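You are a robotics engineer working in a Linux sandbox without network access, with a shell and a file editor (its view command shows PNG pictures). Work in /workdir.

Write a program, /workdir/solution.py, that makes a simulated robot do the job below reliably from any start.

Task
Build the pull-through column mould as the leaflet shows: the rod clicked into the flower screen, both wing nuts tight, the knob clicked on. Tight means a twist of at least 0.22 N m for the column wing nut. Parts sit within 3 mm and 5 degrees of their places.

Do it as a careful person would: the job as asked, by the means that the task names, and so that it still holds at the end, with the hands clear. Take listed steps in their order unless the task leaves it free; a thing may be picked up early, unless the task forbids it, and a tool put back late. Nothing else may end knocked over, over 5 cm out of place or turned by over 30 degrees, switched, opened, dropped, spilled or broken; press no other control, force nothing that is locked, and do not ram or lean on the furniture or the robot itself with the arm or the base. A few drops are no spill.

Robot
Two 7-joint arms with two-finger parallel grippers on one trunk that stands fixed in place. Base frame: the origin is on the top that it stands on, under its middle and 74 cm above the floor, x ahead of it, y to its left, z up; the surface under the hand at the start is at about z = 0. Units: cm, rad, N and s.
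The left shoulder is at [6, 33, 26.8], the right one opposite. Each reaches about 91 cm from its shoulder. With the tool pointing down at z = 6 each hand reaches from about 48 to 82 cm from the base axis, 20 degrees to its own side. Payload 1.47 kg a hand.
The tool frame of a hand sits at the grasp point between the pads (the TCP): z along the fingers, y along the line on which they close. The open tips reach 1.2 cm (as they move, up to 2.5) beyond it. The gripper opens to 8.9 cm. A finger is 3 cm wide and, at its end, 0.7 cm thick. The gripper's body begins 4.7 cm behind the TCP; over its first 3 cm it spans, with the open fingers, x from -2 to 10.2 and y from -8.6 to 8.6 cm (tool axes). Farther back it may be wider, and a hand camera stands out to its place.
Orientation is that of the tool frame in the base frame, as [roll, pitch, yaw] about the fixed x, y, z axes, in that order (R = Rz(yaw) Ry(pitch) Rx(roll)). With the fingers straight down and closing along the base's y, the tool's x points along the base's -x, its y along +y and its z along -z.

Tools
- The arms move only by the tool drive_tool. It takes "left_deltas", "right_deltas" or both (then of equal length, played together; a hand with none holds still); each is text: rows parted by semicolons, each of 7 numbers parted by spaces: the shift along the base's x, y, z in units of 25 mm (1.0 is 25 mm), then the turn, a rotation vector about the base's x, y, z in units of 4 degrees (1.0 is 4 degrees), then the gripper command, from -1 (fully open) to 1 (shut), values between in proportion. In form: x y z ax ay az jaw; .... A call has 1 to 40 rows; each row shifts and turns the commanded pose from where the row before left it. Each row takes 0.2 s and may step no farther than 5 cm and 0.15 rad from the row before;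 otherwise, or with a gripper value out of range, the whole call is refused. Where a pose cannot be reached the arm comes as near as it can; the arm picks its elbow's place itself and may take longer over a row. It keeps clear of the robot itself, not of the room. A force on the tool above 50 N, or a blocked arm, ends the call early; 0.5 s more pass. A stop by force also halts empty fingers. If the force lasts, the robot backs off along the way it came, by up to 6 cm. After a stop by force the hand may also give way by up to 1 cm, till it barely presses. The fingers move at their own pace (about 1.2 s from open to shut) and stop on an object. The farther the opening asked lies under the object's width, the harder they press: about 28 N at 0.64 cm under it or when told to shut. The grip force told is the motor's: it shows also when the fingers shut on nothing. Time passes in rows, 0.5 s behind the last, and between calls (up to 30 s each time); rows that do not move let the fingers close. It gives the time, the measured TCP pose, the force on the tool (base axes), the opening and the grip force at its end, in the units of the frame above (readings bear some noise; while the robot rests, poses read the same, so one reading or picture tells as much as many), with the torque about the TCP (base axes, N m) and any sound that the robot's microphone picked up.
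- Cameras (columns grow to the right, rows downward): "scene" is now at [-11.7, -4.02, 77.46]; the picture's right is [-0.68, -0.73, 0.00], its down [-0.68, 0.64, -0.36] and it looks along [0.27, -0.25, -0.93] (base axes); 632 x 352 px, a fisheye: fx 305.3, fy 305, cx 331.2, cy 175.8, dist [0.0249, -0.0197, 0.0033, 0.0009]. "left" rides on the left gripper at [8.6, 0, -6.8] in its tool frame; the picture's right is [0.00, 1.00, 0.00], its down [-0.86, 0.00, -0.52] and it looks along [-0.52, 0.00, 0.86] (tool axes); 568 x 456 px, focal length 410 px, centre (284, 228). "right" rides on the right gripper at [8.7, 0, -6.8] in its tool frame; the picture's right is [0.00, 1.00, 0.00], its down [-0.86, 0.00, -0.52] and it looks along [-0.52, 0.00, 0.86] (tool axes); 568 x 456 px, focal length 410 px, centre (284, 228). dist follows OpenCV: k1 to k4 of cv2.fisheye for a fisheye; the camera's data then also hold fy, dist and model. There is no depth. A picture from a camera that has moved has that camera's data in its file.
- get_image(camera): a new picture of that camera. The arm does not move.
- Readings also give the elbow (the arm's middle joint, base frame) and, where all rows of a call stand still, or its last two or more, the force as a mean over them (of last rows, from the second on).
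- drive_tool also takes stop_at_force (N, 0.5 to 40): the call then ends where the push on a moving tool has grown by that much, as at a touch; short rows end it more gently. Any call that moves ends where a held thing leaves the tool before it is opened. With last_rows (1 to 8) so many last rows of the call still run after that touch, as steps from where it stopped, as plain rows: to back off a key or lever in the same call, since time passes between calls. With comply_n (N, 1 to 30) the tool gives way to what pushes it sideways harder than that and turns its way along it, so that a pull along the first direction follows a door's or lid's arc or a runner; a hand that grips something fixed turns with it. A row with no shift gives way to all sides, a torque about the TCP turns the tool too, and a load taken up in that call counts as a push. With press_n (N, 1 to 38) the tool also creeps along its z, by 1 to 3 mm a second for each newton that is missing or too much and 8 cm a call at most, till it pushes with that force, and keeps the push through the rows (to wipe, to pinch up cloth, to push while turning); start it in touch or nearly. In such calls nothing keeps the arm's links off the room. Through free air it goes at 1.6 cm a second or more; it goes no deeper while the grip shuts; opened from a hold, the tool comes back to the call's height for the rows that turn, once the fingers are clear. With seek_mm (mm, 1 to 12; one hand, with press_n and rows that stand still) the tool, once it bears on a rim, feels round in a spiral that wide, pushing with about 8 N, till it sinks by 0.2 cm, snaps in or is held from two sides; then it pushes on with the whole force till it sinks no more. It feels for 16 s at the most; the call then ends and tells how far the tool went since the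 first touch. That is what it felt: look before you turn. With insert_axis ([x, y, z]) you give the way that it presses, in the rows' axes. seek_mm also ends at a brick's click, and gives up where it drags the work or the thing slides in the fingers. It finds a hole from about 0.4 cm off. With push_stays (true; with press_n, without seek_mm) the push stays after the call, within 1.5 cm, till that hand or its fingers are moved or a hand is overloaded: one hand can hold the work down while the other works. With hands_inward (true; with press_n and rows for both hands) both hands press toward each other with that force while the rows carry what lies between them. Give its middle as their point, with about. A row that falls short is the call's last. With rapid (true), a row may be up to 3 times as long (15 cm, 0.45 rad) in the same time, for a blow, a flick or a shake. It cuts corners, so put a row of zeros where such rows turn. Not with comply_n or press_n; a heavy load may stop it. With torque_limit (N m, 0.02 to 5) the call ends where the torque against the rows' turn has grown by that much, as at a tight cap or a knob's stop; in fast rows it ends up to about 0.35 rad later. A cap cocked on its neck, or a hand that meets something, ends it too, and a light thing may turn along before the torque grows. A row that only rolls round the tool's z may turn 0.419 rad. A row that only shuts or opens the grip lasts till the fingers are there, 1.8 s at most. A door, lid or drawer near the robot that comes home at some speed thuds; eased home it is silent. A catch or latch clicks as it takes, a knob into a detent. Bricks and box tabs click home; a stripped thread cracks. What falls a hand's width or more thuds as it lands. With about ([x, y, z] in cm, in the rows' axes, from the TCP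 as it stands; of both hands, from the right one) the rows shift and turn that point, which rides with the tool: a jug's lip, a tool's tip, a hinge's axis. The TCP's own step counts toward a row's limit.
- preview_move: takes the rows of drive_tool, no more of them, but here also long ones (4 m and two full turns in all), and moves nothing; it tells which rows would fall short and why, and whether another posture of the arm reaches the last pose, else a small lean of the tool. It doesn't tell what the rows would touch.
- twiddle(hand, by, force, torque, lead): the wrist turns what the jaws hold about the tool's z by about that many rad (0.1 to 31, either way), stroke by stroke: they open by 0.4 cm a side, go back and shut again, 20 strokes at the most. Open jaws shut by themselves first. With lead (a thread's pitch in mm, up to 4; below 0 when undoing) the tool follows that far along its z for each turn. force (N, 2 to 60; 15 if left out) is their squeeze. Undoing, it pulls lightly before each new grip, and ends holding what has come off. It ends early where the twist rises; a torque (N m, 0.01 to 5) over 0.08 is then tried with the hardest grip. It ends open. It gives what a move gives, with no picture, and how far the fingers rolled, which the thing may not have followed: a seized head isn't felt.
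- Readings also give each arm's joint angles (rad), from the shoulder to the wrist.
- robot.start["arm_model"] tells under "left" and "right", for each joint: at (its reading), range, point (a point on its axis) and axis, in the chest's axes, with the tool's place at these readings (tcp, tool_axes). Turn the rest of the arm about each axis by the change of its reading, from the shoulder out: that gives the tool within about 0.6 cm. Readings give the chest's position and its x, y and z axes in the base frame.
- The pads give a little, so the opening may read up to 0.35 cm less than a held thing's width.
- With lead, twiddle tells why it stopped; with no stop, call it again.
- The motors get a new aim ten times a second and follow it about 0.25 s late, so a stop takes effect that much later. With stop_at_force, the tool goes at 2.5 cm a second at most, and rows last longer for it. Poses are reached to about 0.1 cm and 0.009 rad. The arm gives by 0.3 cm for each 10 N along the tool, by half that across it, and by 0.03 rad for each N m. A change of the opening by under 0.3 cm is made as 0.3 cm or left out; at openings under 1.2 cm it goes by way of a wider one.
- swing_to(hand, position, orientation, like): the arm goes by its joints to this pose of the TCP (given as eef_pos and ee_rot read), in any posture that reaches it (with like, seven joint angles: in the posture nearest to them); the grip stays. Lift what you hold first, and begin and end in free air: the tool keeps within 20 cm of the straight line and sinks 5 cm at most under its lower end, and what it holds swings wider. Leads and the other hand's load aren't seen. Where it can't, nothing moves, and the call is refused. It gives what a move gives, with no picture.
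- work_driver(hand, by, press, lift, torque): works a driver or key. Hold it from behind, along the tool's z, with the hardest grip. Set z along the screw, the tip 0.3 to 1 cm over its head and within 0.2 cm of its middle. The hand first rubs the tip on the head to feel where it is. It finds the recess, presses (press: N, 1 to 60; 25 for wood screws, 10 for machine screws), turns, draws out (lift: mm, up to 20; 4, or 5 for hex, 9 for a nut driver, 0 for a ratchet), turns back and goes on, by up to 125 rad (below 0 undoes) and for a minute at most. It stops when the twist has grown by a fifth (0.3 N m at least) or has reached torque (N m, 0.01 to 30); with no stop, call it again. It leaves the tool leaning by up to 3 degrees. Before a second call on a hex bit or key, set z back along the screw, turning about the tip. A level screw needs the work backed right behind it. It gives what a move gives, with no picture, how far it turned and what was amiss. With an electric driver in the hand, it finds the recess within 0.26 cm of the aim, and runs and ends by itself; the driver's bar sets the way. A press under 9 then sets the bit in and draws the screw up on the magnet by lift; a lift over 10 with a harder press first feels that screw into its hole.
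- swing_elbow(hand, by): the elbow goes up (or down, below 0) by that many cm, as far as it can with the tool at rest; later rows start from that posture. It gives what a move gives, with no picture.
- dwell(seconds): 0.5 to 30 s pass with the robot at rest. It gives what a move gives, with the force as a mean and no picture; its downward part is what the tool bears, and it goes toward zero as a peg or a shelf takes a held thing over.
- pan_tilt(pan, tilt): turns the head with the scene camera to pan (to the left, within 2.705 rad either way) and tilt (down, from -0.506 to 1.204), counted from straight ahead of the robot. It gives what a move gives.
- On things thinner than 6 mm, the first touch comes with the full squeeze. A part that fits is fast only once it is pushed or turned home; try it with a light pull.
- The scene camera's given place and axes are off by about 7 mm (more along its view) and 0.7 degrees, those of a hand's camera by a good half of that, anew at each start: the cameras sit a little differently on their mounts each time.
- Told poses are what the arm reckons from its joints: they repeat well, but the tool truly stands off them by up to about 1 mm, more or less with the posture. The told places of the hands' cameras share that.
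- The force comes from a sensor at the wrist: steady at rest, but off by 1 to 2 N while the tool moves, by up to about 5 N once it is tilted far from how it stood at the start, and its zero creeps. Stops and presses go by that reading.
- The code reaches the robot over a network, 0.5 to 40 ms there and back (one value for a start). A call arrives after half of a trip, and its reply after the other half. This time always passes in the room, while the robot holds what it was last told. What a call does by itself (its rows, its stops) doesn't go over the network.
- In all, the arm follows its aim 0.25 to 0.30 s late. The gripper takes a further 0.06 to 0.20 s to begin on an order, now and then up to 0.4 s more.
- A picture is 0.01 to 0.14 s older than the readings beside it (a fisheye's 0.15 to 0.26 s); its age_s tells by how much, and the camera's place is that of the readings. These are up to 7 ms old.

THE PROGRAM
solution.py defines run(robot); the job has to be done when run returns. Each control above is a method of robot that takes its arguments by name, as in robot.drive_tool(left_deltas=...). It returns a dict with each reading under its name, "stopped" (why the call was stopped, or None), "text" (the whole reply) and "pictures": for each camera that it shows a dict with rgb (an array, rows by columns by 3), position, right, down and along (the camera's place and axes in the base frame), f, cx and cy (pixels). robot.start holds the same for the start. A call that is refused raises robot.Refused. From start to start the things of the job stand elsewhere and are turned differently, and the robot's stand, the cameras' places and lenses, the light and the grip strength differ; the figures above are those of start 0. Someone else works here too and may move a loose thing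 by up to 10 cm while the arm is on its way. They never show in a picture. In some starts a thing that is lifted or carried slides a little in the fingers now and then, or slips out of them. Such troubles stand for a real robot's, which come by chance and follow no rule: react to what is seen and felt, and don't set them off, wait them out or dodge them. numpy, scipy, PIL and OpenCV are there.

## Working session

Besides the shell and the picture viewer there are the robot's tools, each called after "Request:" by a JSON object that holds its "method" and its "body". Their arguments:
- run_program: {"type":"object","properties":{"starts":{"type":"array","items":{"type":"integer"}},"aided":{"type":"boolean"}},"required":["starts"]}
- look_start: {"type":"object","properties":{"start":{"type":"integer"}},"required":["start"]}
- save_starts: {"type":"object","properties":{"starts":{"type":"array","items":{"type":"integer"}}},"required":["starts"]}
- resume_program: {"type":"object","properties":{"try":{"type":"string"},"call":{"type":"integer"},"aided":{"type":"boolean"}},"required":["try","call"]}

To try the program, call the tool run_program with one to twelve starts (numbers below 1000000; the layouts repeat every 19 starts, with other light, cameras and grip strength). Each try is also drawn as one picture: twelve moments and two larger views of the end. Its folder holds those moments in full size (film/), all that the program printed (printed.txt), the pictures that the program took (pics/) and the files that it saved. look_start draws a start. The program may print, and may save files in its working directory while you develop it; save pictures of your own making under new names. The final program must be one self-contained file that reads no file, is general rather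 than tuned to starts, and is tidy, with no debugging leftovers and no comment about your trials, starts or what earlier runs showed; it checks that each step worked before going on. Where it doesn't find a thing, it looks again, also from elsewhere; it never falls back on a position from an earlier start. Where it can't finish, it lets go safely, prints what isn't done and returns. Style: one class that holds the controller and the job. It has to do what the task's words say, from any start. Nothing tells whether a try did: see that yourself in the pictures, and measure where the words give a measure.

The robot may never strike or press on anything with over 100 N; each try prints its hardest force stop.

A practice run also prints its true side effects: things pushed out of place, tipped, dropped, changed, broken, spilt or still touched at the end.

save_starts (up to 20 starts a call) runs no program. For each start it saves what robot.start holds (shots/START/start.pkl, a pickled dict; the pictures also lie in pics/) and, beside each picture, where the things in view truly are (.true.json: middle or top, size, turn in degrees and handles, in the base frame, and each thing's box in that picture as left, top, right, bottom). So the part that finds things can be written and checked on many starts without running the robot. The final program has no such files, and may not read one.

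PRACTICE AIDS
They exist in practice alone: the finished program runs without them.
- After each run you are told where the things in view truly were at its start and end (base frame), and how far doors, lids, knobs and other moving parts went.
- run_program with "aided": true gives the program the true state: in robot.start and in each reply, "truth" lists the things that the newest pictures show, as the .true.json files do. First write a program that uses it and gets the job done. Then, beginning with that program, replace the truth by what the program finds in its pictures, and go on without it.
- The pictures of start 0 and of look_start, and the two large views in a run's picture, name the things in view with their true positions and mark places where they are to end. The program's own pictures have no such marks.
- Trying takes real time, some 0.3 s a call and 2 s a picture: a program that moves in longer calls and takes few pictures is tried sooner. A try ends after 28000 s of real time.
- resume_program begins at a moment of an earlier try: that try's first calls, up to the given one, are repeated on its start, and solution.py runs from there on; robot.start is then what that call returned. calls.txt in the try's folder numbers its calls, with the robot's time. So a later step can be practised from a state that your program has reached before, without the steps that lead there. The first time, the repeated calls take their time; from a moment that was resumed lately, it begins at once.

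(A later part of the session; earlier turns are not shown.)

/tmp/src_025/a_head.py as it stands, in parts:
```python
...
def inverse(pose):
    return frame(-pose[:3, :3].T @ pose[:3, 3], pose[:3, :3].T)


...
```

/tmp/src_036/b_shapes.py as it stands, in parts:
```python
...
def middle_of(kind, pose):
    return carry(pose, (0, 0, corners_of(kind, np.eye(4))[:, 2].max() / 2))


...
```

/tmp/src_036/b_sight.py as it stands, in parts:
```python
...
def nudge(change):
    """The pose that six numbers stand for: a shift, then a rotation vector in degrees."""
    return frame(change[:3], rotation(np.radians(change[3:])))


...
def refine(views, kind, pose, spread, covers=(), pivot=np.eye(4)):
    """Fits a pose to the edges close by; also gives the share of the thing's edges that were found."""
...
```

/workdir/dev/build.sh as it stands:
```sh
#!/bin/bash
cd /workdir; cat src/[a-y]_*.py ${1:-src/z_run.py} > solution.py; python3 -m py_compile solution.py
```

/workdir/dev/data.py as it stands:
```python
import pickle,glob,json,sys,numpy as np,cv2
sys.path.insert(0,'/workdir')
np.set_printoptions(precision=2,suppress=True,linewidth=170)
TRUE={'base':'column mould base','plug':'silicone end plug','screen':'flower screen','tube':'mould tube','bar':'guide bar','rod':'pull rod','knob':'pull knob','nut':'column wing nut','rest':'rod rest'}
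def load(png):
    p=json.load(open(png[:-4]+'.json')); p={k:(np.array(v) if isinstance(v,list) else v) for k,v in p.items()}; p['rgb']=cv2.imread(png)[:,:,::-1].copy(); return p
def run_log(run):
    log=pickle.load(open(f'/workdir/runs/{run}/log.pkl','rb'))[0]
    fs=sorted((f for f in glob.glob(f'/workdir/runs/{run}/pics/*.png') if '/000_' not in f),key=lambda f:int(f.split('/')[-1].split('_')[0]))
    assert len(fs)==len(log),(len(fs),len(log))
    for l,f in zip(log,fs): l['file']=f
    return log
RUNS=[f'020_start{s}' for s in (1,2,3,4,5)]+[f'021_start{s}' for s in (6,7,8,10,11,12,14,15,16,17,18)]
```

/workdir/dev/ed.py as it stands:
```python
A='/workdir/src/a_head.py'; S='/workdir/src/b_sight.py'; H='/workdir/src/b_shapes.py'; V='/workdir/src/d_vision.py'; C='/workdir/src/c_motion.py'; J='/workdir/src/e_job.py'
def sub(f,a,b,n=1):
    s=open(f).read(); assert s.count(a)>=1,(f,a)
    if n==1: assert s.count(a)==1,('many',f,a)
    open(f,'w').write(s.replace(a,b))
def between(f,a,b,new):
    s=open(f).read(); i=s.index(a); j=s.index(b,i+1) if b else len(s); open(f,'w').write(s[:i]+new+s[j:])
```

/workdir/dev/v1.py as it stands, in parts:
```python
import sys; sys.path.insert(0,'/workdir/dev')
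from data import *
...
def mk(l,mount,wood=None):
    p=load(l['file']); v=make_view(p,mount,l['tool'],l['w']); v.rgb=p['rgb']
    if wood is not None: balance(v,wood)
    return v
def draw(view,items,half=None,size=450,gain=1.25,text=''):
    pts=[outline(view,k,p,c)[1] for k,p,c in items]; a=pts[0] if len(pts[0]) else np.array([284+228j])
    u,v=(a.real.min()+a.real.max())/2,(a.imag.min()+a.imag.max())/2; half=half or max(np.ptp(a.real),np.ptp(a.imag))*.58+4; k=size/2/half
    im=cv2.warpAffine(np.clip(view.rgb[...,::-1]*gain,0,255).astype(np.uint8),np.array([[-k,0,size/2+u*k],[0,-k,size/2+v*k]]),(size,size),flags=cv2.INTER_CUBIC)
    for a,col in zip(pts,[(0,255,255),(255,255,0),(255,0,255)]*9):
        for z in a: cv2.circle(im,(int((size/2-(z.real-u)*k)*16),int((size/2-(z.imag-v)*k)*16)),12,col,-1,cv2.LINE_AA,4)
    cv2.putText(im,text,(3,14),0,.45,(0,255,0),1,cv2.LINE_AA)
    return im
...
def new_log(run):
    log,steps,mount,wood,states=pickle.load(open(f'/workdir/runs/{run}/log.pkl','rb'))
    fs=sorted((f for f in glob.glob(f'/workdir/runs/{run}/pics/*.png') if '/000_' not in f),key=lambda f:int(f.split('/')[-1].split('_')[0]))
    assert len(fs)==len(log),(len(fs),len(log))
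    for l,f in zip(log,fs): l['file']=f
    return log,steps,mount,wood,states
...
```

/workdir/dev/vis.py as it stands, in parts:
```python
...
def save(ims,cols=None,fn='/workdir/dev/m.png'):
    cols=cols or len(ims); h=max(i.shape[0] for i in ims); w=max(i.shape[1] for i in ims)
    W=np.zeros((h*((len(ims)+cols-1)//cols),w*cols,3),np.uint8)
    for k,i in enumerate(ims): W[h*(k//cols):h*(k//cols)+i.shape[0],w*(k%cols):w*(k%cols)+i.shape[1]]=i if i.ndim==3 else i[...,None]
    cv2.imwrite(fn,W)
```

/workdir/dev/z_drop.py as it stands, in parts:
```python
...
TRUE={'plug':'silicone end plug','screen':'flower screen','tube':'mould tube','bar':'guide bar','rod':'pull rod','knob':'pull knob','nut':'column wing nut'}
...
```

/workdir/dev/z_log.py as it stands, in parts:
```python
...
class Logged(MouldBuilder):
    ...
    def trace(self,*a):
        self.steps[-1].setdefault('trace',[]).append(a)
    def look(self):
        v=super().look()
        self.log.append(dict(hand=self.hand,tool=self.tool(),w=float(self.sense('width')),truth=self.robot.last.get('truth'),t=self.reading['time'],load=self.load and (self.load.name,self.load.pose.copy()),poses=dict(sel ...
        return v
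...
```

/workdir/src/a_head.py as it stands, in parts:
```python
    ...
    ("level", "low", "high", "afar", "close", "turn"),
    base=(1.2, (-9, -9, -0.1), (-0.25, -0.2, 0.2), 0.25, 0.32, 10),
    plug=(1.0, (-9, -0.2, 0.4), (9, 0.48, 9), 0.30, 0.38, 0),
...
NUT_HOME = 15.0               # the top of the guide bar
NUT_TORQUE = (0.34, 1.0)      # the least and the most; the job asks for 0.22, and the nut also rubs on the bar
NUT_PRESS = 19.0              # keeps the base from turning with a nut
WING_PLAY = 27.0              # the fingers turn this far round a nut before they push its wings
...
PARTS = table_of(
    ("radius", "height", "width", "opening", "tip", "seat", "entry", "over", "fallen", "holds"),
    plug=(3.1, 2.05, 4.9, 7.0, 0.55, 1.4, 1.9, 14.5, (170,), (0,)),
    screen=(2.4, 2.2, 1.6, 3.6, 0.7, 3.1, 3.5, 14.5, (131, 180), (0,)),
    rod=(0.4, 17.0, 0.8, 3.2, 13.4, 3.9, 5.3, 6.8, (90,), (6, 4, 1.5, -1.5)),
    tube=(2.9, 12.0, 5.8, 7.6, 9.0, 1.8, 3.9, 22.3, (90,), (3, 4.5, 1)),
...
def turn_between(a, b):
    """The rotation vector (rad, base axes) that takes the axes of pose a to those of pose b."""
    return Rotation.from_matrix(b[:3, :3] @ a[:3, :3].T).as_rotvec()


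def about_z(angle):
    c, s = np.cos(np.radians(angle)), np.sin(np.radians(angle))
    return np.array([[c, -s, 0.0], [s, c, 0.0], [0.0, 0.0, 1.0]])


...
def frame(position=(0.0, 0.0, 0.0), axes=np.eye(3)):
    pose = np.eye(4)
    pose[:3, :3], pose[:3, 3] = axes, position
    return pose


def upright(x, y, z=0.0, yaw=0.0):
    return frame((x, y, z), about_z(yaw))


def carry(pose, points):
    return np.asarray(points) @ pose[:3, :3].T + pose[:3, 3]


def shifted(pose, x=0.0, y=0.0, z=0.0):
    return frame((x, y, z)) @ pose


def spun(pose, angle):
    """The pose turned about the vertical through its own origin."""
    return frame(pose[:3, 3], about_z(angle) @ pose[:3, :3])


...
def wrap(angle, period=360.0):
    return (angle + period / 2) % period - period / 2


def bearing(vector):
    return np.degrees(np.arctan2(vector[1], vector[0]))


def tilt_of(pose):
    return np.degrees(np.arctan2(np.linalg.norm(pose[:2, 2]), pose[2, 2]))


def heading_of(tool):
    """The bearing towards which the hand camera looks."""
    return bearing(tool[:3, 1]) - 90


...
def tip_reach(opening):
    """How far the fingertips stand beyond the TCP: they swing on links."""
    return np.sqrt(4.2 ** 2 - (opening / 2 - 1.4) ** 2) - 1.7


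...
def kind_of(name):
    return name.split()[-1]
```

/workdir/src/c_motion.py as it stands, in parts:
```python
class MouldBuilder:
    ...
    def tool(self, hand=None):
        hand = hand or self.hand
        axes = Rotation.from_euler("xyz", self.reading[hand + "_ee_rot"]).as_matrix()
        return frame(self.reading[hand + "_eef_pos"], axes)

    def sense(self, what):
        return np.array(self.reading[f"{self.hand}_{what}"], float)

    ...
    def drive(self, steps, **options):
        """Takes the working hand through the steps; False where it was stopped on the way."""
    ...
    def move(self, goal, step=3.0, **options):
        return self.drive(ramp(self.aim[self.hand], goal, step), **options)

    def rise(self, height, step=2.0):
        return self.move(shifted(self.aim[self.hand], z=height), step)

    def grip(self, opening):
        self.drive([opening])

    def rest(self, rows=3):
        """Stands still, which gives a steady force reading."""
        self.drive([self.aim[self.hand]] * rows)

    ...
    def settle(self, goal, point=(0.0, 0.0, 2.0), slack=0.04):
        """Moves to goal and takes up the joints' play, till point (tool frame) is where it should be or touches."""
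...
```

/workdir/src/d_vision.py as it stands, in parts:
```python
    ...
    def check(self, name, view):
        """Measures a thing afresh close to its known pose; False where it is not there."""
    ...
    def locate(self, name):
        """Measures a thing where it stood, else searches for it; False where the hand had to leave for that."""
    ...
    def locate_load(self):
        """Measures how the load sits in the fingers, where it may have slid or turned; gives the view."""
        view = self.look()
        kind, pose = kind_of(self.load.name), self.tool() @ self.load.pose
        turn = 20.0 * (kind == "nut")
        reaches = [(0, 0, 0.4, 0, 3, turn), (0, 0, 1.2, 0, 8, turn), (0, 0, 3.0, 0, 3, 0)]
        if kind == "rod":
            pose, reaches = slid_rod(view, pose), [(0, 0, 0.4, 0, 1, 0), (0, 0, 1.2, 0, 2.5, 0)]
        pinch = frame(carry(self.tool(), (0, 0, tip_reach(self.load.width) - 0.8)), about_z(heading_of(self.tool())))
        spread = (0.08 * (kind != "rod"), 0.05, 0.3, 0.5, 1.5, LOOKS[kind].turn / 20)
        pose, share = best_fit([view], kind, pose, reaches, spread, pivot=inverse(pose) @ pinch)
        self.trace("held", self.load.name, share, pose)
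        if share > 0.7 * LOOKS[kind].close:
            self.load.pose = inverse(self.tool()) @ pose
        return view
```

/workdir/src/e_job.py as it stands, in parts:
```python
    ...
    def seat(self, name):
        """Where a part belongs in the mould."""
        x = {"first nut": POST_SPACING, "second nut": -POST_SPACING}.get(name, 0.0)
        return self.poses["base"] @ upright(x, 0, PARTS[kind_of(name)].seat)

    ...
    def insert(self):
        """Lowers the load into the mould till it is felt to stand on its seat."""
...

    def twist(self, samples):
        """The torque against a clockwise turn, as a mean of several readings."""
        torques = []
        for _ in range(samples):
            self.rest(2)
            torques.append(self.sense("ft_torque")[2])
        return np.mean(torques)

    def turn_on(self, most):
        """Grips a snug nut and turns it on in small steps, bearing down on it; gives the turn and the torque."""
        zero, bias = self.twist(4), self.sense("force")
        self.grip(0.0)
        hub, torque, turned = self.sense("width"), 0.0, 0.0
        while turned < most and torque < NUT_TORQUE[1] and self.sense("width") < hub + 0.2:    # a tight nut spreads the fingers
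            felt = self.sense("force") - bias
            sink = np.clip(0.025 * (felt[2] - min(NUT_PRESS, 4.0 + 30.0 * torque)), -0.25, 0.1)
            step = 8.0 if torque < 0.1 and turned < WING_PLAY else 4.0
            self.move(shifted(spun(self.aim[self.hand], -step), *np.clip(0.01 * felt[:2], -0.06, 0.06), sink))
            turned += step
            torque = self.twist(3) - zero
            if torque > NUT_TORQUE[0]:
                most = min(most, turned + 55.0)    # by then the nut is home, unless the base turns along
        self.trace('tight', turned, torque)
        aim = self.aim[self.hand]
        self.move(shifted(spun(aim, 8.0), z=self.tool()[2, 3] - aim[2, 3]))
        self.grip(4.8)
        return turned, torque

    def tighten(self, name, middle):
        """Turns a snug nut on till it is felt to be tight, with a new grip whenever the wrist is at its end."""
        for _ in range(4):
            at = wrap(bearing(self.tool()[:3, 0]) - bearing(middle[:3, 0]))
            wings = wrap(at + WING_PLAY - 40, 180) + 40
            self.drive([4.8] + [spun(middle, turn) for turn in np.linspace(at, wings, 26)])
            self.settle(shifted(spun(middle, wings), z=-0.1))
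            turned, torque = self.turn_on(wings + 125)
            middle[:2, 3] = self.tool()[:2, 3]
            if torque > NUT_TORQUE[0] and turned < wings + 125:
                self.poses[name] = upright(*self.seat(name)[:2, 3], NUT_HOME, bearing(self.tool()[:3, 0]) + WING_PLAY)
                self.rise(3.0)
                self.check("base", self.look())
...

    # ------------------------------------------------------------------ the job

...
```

```bash
cd /workdir && cat > /tmp/p3.py <<'EOF'
import sys; sys.path.insert(0,'/workdir/dev')
from ed import *
sub(A,'NUT_PRESS = 19.0 ','NUT_PRESS = 15.0 ')
sub(A,'0.25, 0.32, 10)','0.25, 0.35, 10)')
between(J,'    def twist(','    # ------------------------------------------------------------------ the job','''    def twist(self, samples):
        """The torque against a clockwise turn, as a mean of several readings."""
        torques = []
        for _ in range(samples):
            self.rest(2)
            torques.append(self.sense("ft_torque")[2])
        return np.mean(torques)

    def turn_on(self, turn):
        """Grips a snug nut and turns it on in steps, bearing down on it, till it is tight; gives the torque."""
        zero, bias = self.twist(3), self.sense("force")
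        self.grip(0.0)
        spread = self.sense("width") + 0.25    # the wings of a tight nut force the fingers apart
        floor = self.tool()[2, 3] - 0.4        # fingertips on the bar would rub on it
        torque = 0.0
        while turn > 0 and torque < NUT_TORQUE[1] and self.sense("width") < spread:
            felt = self.sense("force") - bias
            sink = np.clip(0.03 * (felt[2] - NUT_PRESS), -0.3 * (self.tool()[2, 3] > floor), 0.1)
            step = 7.0 if torque < 0.5 else 4.0
            self.move(shifted(spun(self.aim[self.hand], -step), *np.clip(0.01 * felt[:2], -0.06, 0.06), sink))
            torque, turn = max(torque, self.twist(2) - zero), turn - step
            if torque > NUT_TORQUE[0]:    # a torque that grows no more means that the base turns along
                turn = min(turn, 4.0 + 70.0 * (NUT_TORQUE[1] - torque))
        self.trace('tight', turn, torque)
        self.move(spun(self.tool(), 6.0))
        self.grip(4.8)
        return torque

    def tighten(self, name, middle):
        """Turns a snug nut as tight as three grips get it, watching that the base stays where it is."""
        base, torque = self.poses["base"], 0.0
        for _ in range(3):
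            at = wrap(bearing(self.tool()[:3, 0]) - bearing(middle[:3, 0]))
            wings = wrap(at + WING_PLAY - 40, 180) + 40
            self.drive([4.8] + [spun(middle, turn) for turn in np.linspace(at, wings, 26)])
            self.settle(shifted(spun(middle, wings), z=-0.1))
            torque = max(torque, self.turn_on(wings + 125))
            middle[:2, 3] = self.tool()[:2, 3]
            self.poses[name] = upright(*self.seat(name)[:2, 3], NUT_HOME, bearing(self.tool()[:3, 0]) + WING_PLAY)
            stayed = self.check("base", self.look()) and abs(turn_between(base, self.poses["base"])[2]) < 0.09
            if torque > NUT_TORQUE[1] or not stayed:
                break
        self.rise(3.0)
        self.locate("base")
        if torque < NUT_TORQUE[0]:
            raise RuntimeError(f"the {name} does not come tight")

''')
EOF
python3 /tmp/p3.py; dev/build.sh dev/z_log.py
cd dev; cat > t49.py <<'EOF'
from v1 import *
np.set_printoptions(precision=2,suppress=True,linewidth=200)
r,t0,t1,kind=sys.argv[1],float(sys.argv[2]),float(sys.argv[3]),sys.argv[4]
log,steps,mount,wood,states=new_log(r)
for s in steps:
    if t0<s['t']<t1:
        for t in s.get('trace',[]):
            tr=lambda k:[(o['centre'],o['tilt']) for o in s['truth'] if o['name']==TRUE[k]]
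            if t[0]=='held': print(s['t'],'held',round(t[2],2),middle_of(kind,t[3]),round(tilt_of(t[3]),1),'true',tr(kind),'tool',s['tool'][:3,3],round(heading_of(s['tool'])),round(180-tilt_of(s['tool'])),s['w'])
            if t[0]=='gap': print('   gap',round(t[2],2),s['F'],tr(kind),tr('plug'),tr('screen'),tr('rod'),tr('base'))
EOF
python3 t49.py 037_start16 182 245 tube | sed 's/array//g'; python3 t49.py 037_start9 341 400 tube | sed 's/array//g'
```

```text
198.1 held 0.57 [42.05 15.51 10.46] 0.1 true [([42.0, 15.5, 10.5], 0)] tool [41.6  14.7  16.18] -120 25 5.71
204.5 held 0.27 [36.31 -9.06 30.33] 3.0 true [([36.0, -9.2, 30.2], 0)] tool [35.23 -9.44 36.56] -163 25 5.68
213.8 held 0.39 [36.43 -9.14 11.09] 2.9 true [([35.8, -9.3, 11.0], 3)] tool [35.4  -9.48 17.42] -163 22 5.68
   gap 1.99 [0.3, 0.0, 0.2] [([35.7, -9.4, 9.7], 6)] [([36.1, -9.3, 2.4], 0)] [([36.1, -9.3, 4.2], 0)] [([36.1, -9.3, 12.3], 0)] [([36.1, -9.2, 8.5], 0)]
   gap 1.98 [0.0, -0.3, 1.0] [([35.7, -9.4, 9.7], 5)] [([36.1, -9.3, 2.4], 0)] [([36.1, -9.3, 4.2], 0)] [([36.1, -9.3, 12.3], 0)] [([36.1, -9.2, 8.5], 0)]
220.9 held 0.38 [36.37 -9.15 10.42] 2.0 true [([35.6, -9.4, 11.0], 6)] tool [35.48 -9.46 17.43] -163 19 5.68
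   gap 1.44 [-0.5, -0.5, 0.5] [([35.2, -9.5, 9.8], 8)] [([36.1, -9.3, 2.4], 0)] [([36.0, -9.3, 4.2], 0)] [([36.1, -9.3, 12.3], 0)] [([36.1, -9.2, 8.5], 0)]
   gap 1.44 [0.0, -0.8, 0.9] [([35.2, -9.4, 9.8], 8)] [([36.1, -9.3, 2.4], 0)] [([36.1, -9.3, 4.2], 0)] [([36.1, -9.2, 12.3], 0)] [([36.1, -9.2, 8.5], 0)]
228.7 held 0.39 [36.51 -9.09 12.23] 6.3 true [([35.1, -9.5, 11.6], 8)] tool [35.25 -9.5  18.04] -163 17 5.68
   gap 2.61 [-0.5, -0.4, 0.7] [([35.3, -9.5, 9.9], 9)] [([36.1, -9.3, 2.4], 0)] [([36.1, -9.3, 4.2], 0)] [([36.1, -9.3, 12.3], 0)] [([36.1, -9.2, 8.5], 0)]
   gap 2.61 [-0.7, -0.6, 1.3] [([35.4, -9.5, 9.9], 9)] [([36.1, -9.3, 2.4], 0)] [([36.1, -9.3, 4.2], 0)] [([36.1, -9.3, 12.3], 0)] [([36.1, -9.2, 8.5], 0)]
236.4 held 0.36 [36.47 -9.12 10.12] 2.0 true [([35.3, -9.4, 10.5], 9)] tool [35.67 -9.33 16.95] -163 10 5.68
   gap 1.92 [0.4, 0.1, 0.3] [([35.1, -9.6, 10.1], 9)] [([36.1, -9.3, 2.4], 0)] [([35.9, -9.4, 4.6], 9)] [([37.2, -9.0, 12.6], 9)] [([36.1, -9.2, 8.5], 0)]
   gap 1.91 [0.4, -0.1, 1.1] [([35.1, -9.6, 10.1], 9)] [([36.1, -9.3, 2.4], 0)] [([35.9, -9.4, 4.6], 9)] [([37.2, -9.0, 12.6], 9)] [([36.1, -9.2, 8.5], 0)]
242.7 held 0.29 [36.61 -9.3  10.7 ] 6.3 true [([34.9, -9.8, 11.5], 11)] tool [35.51 -9.67 17.93] -163 7 5.68
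361.0 held 0.58 [36.87 15.22 10.52] 0.2 true [([36.8, 15.2, 10.5], 0)] tool [36.05 15.73 16.17] -214 25 5.76
367.0 held 0.51 [20.03 -8.43 30.61] 0.5 true [([20.0, -8.4, 30.6], 1)] tool [20.1  -7.55 36.45] 80 26 5.67
376.3 held 0.52 [19.97 -8.74 11.13] 2.6 true [([20.0, -8.5, 11.1], 1)] tool [20.15 -7.65 16.94] 80 26 5.67
   gap 1.76 [0.6, -0.4, 0.8] [([20.1, -8.4, 9.6], 2)] [([20.0, -8.6, 2.4], 0)] [([19.9, -8.7, 4.2], 0)] [([19.9, -8.7, 12.3], 0)] [([19.9, -8.6, 8.5], 0)]
   gap 1.77 [0.2, -0.1, 2.1] [([20.0, -8.4, 9.6], 2)] [([19.9, -8.6, 2.4], 0)] [([19.9, -8.7, 4.2], 1)] [([19.8, -8.9, 12.3], 1)] [([19.9, -8.6, 8.5], 0)]
383.8 held 0.4 [19.99 -8.35 11.  ] 1.0 true [([20.0, -8.2, 11.1], 2)] tool [20.14 -7.62 16.93] 80 23 5.67
   gap 1.68 [0.5, -0.1, 1.0] [([20.1, -8.4, 9.6], 1)] [([19.9, -8.6, 2.4], 0)] [([19.9, -8.7, 4.2], 0)] [([19.9, -8.7, 12.3], 0)] [([19.9, -8.6, 8.5], 0)]
   gap 1.67 [0.5, -0.1, 0.8] [([20.1, -8.4, 9.5], 1)] [([19.9, -8.6, 2.4], 0)] [([19.9, -8.7, 4.2], 1)] [([19.9, -8.8, 12.3], 1)] [([19.9, -8.6, 8.5], 0)]
393.6 held 0.38 [20.01 -8.31 11.12] 0.6 true [([20.0, -8.2, 11.2], 2)] tool [20.11 -7.54 17.05] 80 23 5.67
```

```bash
cd /workdir/dev; cat > t50.py <<'EOF'
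from v1 import *
np.set_printoptions(precision=2,suppress=True,linewidth=200)
ims=[]
for r,ts in (('037_start16',(198.1,204.5,213.8)),('037_start9',(367.0,376.3,383.8))):
    log,steps,mount,wood,states=new_log(r); first=None
    for t in ts:
        l=min(log,key=lambda l:abs(l['t']-t)); v=mk(l,mount[l['hand']],wood[l['hand']])
        fit=[x for x in steps[l['step']]['trace'] if x[0]=='held'][0][3]
        if first is None: first=inverse(l['tool'])@fit
        p=l['tool']@first
        print(r,t,refine([v],'tube',p,np.zeros(6))[1],refine([v],'tube',fit,np.zeros(6))[1])
        ims.append(draw(v,[('tube',p,v.covers),('tube',fit,v.covers)],size=460))
save(ims,3)
EOF
grep -n "def save" -A6 vis.py; python3 t50.py
```

```text
23:def save(ims,cols=None,fn='/workdir/dev/m.png'):
24-    cols=cols or len(ims); h=max(i.shape[0] for i in ims); w=max(i.shape[1] for i in ims)
25-    W=np.zeros((h*((len(ims)+cols-1)//cols),w*cols,3),np.uint8)
26-    for k,i in enumerate(ims): W[h*(k//cols):h*(k//cols)+i.shape[0],w*(k%cols):w*(k%cols)+i.shape[1]]=i if i.ndim==3 else i[...,None]
27-    cv2.imwrite(fn,W)
037_start16 198.1 0.5731540007472162 0.5731540007472004
037_start16 204.5 0.24013160278185808 0.27821631636811844
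037_start16 213.8 0.2818714438391324 0.3910674331523678
037_start9 367.0 0.5381604749379362 0.5381604749378944
037_start9 376.3 0.48852100090864825 0.5162499401414097
037_start9 383.8 0.5663970493438639 0.3939728815126426
```

View /workdir/dev/m.png

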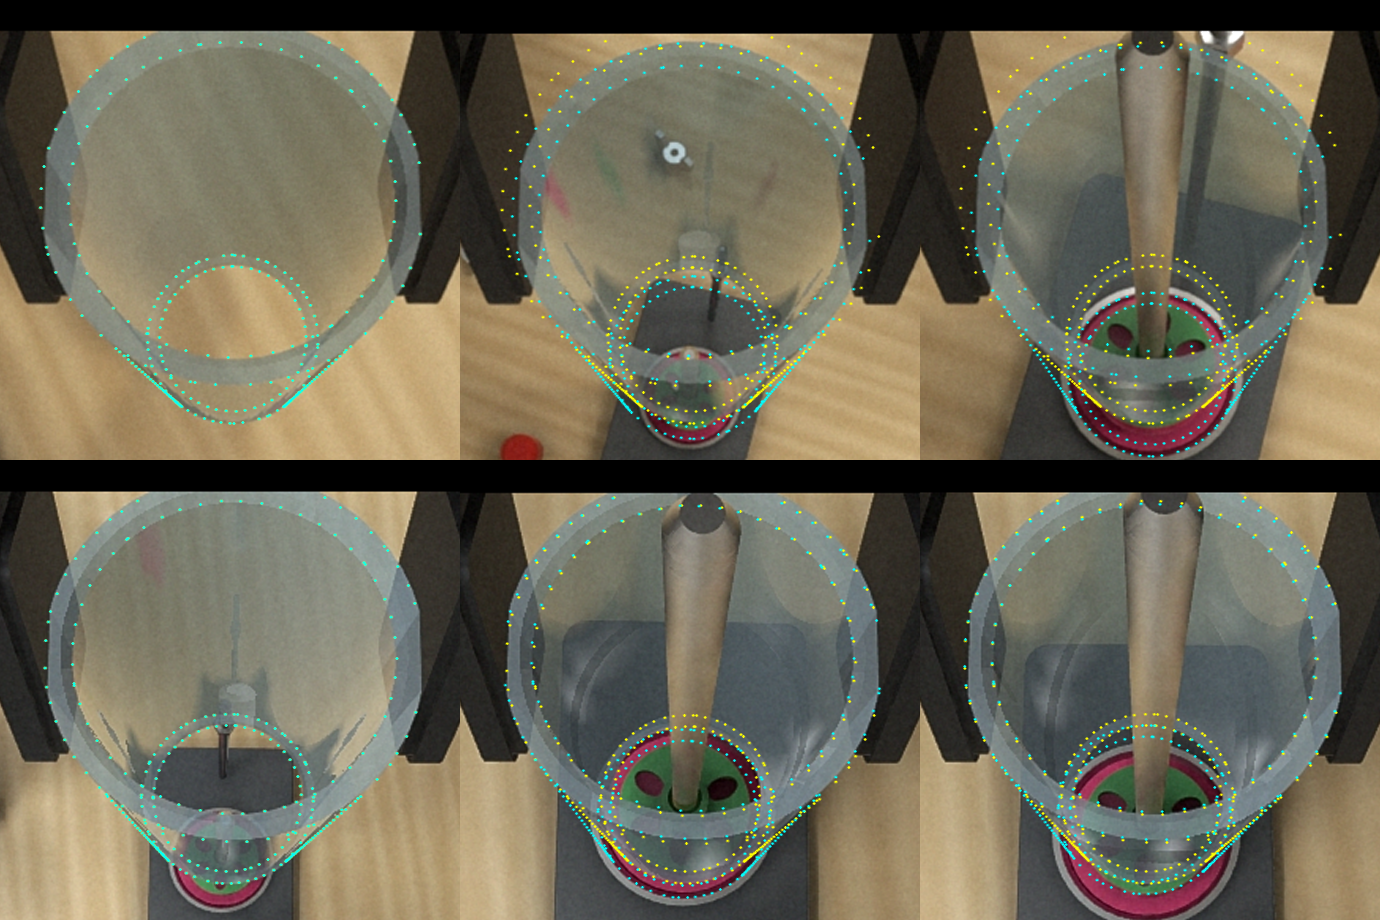

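```bash
cd /workdir/dev; cat > t50.py <<'EOF'
from v1 import *
np.set_printoptions(precision=2,suppress=True,linewidth=200)
ims=[]
for r,ts in (('037_start16',(198.1,204.5,213.8)),('037_start9',(367.0,376.3))):
    log,steps,mount,wood,states=new_log(r); first=None
    for t in ts:
        l=min(log,key=lambda l:abs(l['t']-t)); v=mk(l,mount[l['hand']],wood[l['hand']])
        fit=[x for x in steps[l['step']]['trace'] if x[0]=='held'][0][3]
        if first is None: first=inverse(l['tool'])@fit; continue
        p=l['tool']@first
        pinch = frame(carry(l['tool'], (0, 0, tip_reach(5.8) - 0.8)), about_z(heading_of(l['tool'])))
        Z=np.arange(-1.0,0.21,0.1); T=np.arange(-4,4.1,1)
        S=np.array([[refine([v],'tube',pinch@nudge(np.array([0,0,z,0,a,0]))@inverse(pinch)@p,np.array([.08,.05,0,0,0,0]))[1] for z in Z] for a in T])
        print(r,t); print((S*100).round().astype(int))
        a,z=np.unravel_index(S.argmax(),S.shape); b=refine([v],'tube',pinch@nudge(np.array([0,0,Z[z],0,T[a],0]))@inverse(pinch)@p,np.array([.08,.05,0,0,0,0]))[0]
        print(middle_of('tube',b))
        ims.append(draw(v,[('tube',b,v.covers)],size=460))
save(ims,3)
EOF
python3 t50.py; cat t40.py
```

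```text
037_start16 204.5
[[ 6  8  7  8 12 15  9  7  9  9  7  9  9]
 [12 14 14 11 16 19 15  9 11 11  9 13 12]
 [17 18 19 24 27 22 15 18 18 17 17 20 17]
 [24 28 29 28 26 28 27 16 18 15 17 21 20]
 [27 29 42 43 43 35 29 31 31 27 24 24 23]
 [14 15 22 24 30 20 17 16 15 18 19 22 20]
 [19 22 24 27 31 27 23 18 18 17 14 16 16]
 [19 22 25 27 27 25 23 19 19 19 18 20 18]
 [19 22 23 24 24 22 18 15 15 14 14 19 16]]
[36.05 -9.14 30.25]
037_start16 213.8
[[11 13 14 15 14 18 10  7  8  9  8  8  9]
 [16 19 19 18 19 24 16 14 14 16 15 12 15]
 [18 18 17 20 25 21 24 19 19 18 17 21 19]
 [28 30 29 30 27 27 26 18 17 16 16 18 19]
 [31 31 36 37 42 37 34 33 34 31 28 29 31]
 [16 14 15 18 26 22 26 25 23 23 22 24 22]
 [18 18 21 27 27 25 22 18 16 15 14 18 17]
 [24 28 31 33 33 31 23 28 29 27 27 28 27]
 [32 35 35 36 36 34 28 26 25 21 21 24 22]]
[35.93 -9.29 11.07]
037_start9 376.3
[[ 9 10 10 11 10  8  8  9  8  9 15 15 12]
 [15 14 13 16 15 13 15 15 15 17 22 22 18]
 [22 23 22 21 20 20 20 20 20 21 28 27 26]
 [20 23 27 29 27 27 28 28 26 26 33 30 24]
 [35 36 35 38 37 37 38 43 48 56 59 59 50]
 [25 25 24 27 24 23 35 34 34 42 44 42 32]
 [39 40 40 39 40 39 37 37 37 40 45 42 35]
 [29 36 37 38 38 37 38 38 40 42 45 40 38]
 [36 37 38 40 40 38 37 37 37 35 42 41 40]]
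[20.04 -8.5  11.1 ]
# locate_load offline, with made-up slides
from v1 import *
np.set_printoptions(precision=2,suppress=True)
from collections import defaultdict
class M(MouldBuilder):
    def __init__(s): pass
    def look(s): return s.v
    def tool(s,hand=None): return s.T
    def trace(s,*a): s.tr=a
res=defaultdict(list)
for n,r in enumerate(sorted(glob.glob('/workdir/runs/02[28]*'))):
    r=r.split('/')[-1]
    try: log,steps,mount,wood,states=new_log(r)
    except Exception: continue
    for name in sys.argv[1:]:
      for l in [l for l in log if l['load'] and kind_of(l['load'][0])==name][1:3]:
        k=name
        P=l['tool']@l['load'][1]
        o=[o for o in l['truth'] if o['name']==TRUE[k] and np.linalg.norm(o['centre'][:2]-P[:2,3])<2]
        if not o or (r=='028_start9' and k=='tube'): continue
        o=o[0]; P=shifted(P,z=o['centre'][2]-middle_of(k,P)[2]-(0.18 if k=='plug' else 0))
        m=M(); m.v=mk(l,mount[l['hand']],wood[l['hand']]); m.T=l['tool']; out=[]
        for dz in (0,0.5,1.0,2.0,-1.0):
            m.load=SimpleNamespace(name=l['load'][0],width=PARTS[k].width,pose=inverse(m.T)@shifted(P,z=dz))
            m.locate_load(); out.append((m.T@m.load.pose)[2,3]-P[2,3])
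            if not dz: sh=m.tr[2]
        res[k].append(out+[sh])
        if abs(out[0])>0.2 or abs(out[1])>0.25 or abs(out[2])>.25: print(r,k,l['t'],np.array(out),round(sh,2))
for k,v in res.items(): v=np.array(v); print(k,len(v),'bad',(np.abs(v[:,:5])>0.25).sum(0),'median',np.median(v,0),'sd',v[:,0].std().round(2),'min share',v[:,5].min().round(2))
```

```bash
cd /workdir/dev; cat > t51.py <<'EOF'
# replays locate_load along each logged grip and compares with the truth: t51.py HALF kinds
from v1 import *
np.set_printoptions(precision=2,suppress=True,linewidth=200)
from collections import defaultdict
class M(MouldBuilder):
    def __init__(s): pass
    def look(s): return s.v
    def tool(s,hand=None): return s.T
    def trace(s,*a): s.tr=a
res=defaultdict(list)
for n,r in enumerate(sorted(glob.glob('/workdir/runs/028*')+glob.glob('/workdir/runs/037*'))):
    if n%2!=int(sys.argv[1]): continue
    r=r.split('/')[-1]
    try: log,steps,mount,wood,states=new_log(r)
    except Exception: continue
    m=M(); m.load=None
    for l in log:
        if not l['load']: m.load=None; continue
        name=l['load'][0]; k=kind_of(name)
        old=[x for x in steps[l['step']].get('trace',[]) if x[0]=='held']
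        if k not in sys.argv[2:] or not old: continue
        if not m.load: m.load=SimpleNamespace(name=name,width=PARTS[k].width,pose=l['load'][1]); cnt=0
        cnt+=1
        if cnt>7: continue
        m.v=mk(l,mount[l['hand']],wood[l['hand']]); m.T=l['tool']; m.locate_load(); P=m.T@m.load.pose
        o=[o for o in l['truth'] if o['name']==TRUE[k] and np.linalg.norm(o['centre'][:2]-P[:2,3])<4]
        if not o: continue
        o=o[0]; e=[[np.linalg.norm((middle_of(k,p)-o['centre'])[:2]),(middle_of(k,p)-o['centre'])[2]+0.18*(k=='plug'),tilt_of(p)-o['tilt']] for p in (P,old[0][3])]
        res[k].append(e[0]+e[1])
        if e[0][0]>0.22 or abs(e[0][1])>0.25 or abs(e[0][2])>(1.5 if k in('rod','tube') else 4): print(r,k,l['t'],cnt,np.array(e[0]),round(m.tr[2],2),'old',np.array(e[1]),round(old[0][2],2))
for k,v in res.items(): v=np.array(v); print(k,len(v),'rms',np.sqrt((v**2).mean(0)))
EOF
cd ..; python3 - <<'EOF'
import sys; sys.path.insert(0,'/workdir/dev')
from ed import *
sub(V,'''        reaches = [(0, 0, 0.4, 0, 3, turn), (0, 0, 1.2, 0, 8, turn), (0, 0, 3.0, 0, 3, 0)]
''','''        reaches = [(0, 0, slide, 0, 0, 0) for slide in (0.2, 1.0, 3.0)] + [(0, 0, 0.4, 0, 3, turn), (0, 0, 1.2, 0, 8, turn)]
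''')
EOF
dev/build.sh dev/z_log.py; cd dev; (python3 t51.py 0 plug screen rod tube bar nut knob > /tmp/o0 &  python3 t51.py 1 plug screen rod tube bar nut knob > /tmp/o1; wait); cat /tmp/o0 /tmp/o1
```

```text
028_start51 nut 550.1 1 [ 0.05 -0.51 10.67] 0.67 old [ 0.05 -0.51 10.67] 0.67
028_start51 nut 557.5 2 [ 0.19 -0.4  -9.53] 0.68 old [ 0.18 -0.51 -7.4 ] 0.7
028_start51 nut 560.1 3 [  0.22  -0.44 -10.55] 0.66 old [  0.23  -0.36 -11.14] 0.68
plug 35 rms [0.08 0.09 0.7  0.09 0.1  0.66]
screen 36 rms [0.07 0.09 0.34 0.07 0.08 0.65]
rod 36 rms [0.07 0.05 0.24 0.07 0.04 0.23]
tube 39 rms [0.08 0.04 0.28 0.08 0.04 0.29]
bar 36 rms [0.07 0.05 0.31 0.06 0.06 0.4 ]
nut 66 rms [0.08 0.11 2.22 0.08 0.11 2.25]
knob 28 rms [0.07 0.06 1.06 0.07 0.05 1.13]
028_start56 plug 98.0 3 [ 0.08 -0.33 -2.19] 0.47 old [ 0.08 -0.31 -3.59] 0.45
028_start9 rod 214.1 7 [ 0.2  -0.72  0.72] 0.41 old [ 0.26  2.24 -3.66] 0.65
037_start16 tube 503.2 3 [  2.41  -0.89 -37.71] 0.12 old [  2.67  -0.63 -35.08] 0.1
037_start16 tube 509.8 4 [  2.37  -0.87 -37.35] 0.13 old [  2.58  -2.05 -35.14] 0.15
037_start16 tube 516.4 5 [  2.4   -0.93 -38.16] 0.15 old [  2.58  -1.35 -37.48] 0.12
037_start16 tube 522.8 6 [  2.37  -0.95 -38.26] 0.17 old [  2.9   -2.07 -32.85] 0.17
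037_start16 tube 529.6 7 [  2.34  -0.94 -37.16] 0.16 old [  2.81  -2.05 -32.77] 0.16
037_start16 tube 822.9 1 [   0.02   -0.02 -179.83] 0.55 old [   0.03   -0.02 -179.83] 0.54
037_start16 tube 827.4 2 [   0.06   -0.03 -179.78] 0.52 old [   0.06   -0.03 -179.79] 0.51
037_start16 tube 836.8 3 [   0.08   -0.05 -179.61] 0.62 old [   0.08   -0.05 -179.61] 0.62
037_start44 rod 177.7 1 [0.11 0.27 0.58] 0.62 old [0.11 0.27 0.58] 0.62
plug 36 rms [0.08 0.1  0.67 0.07 0.09 0.77]
screen 36 rms [0.07 0.08 0.43 0.07 0.08 0.87]
rod 40 rms [0.07 0.14 0.29 0.09 0.85 0.75]
tube 79 rms [ 0.6   0.23 36.29  0.76  0.46 36.12]
bar 30 rms [0.07 0.05 0.75 0.07 0.05 0.76]
nut 61 rms [0.07 0.04 0.38 0.07 0.04 0.93]
knob 27 rms [0.07 0.06 1.15 0.07 0.06 1.19]
```

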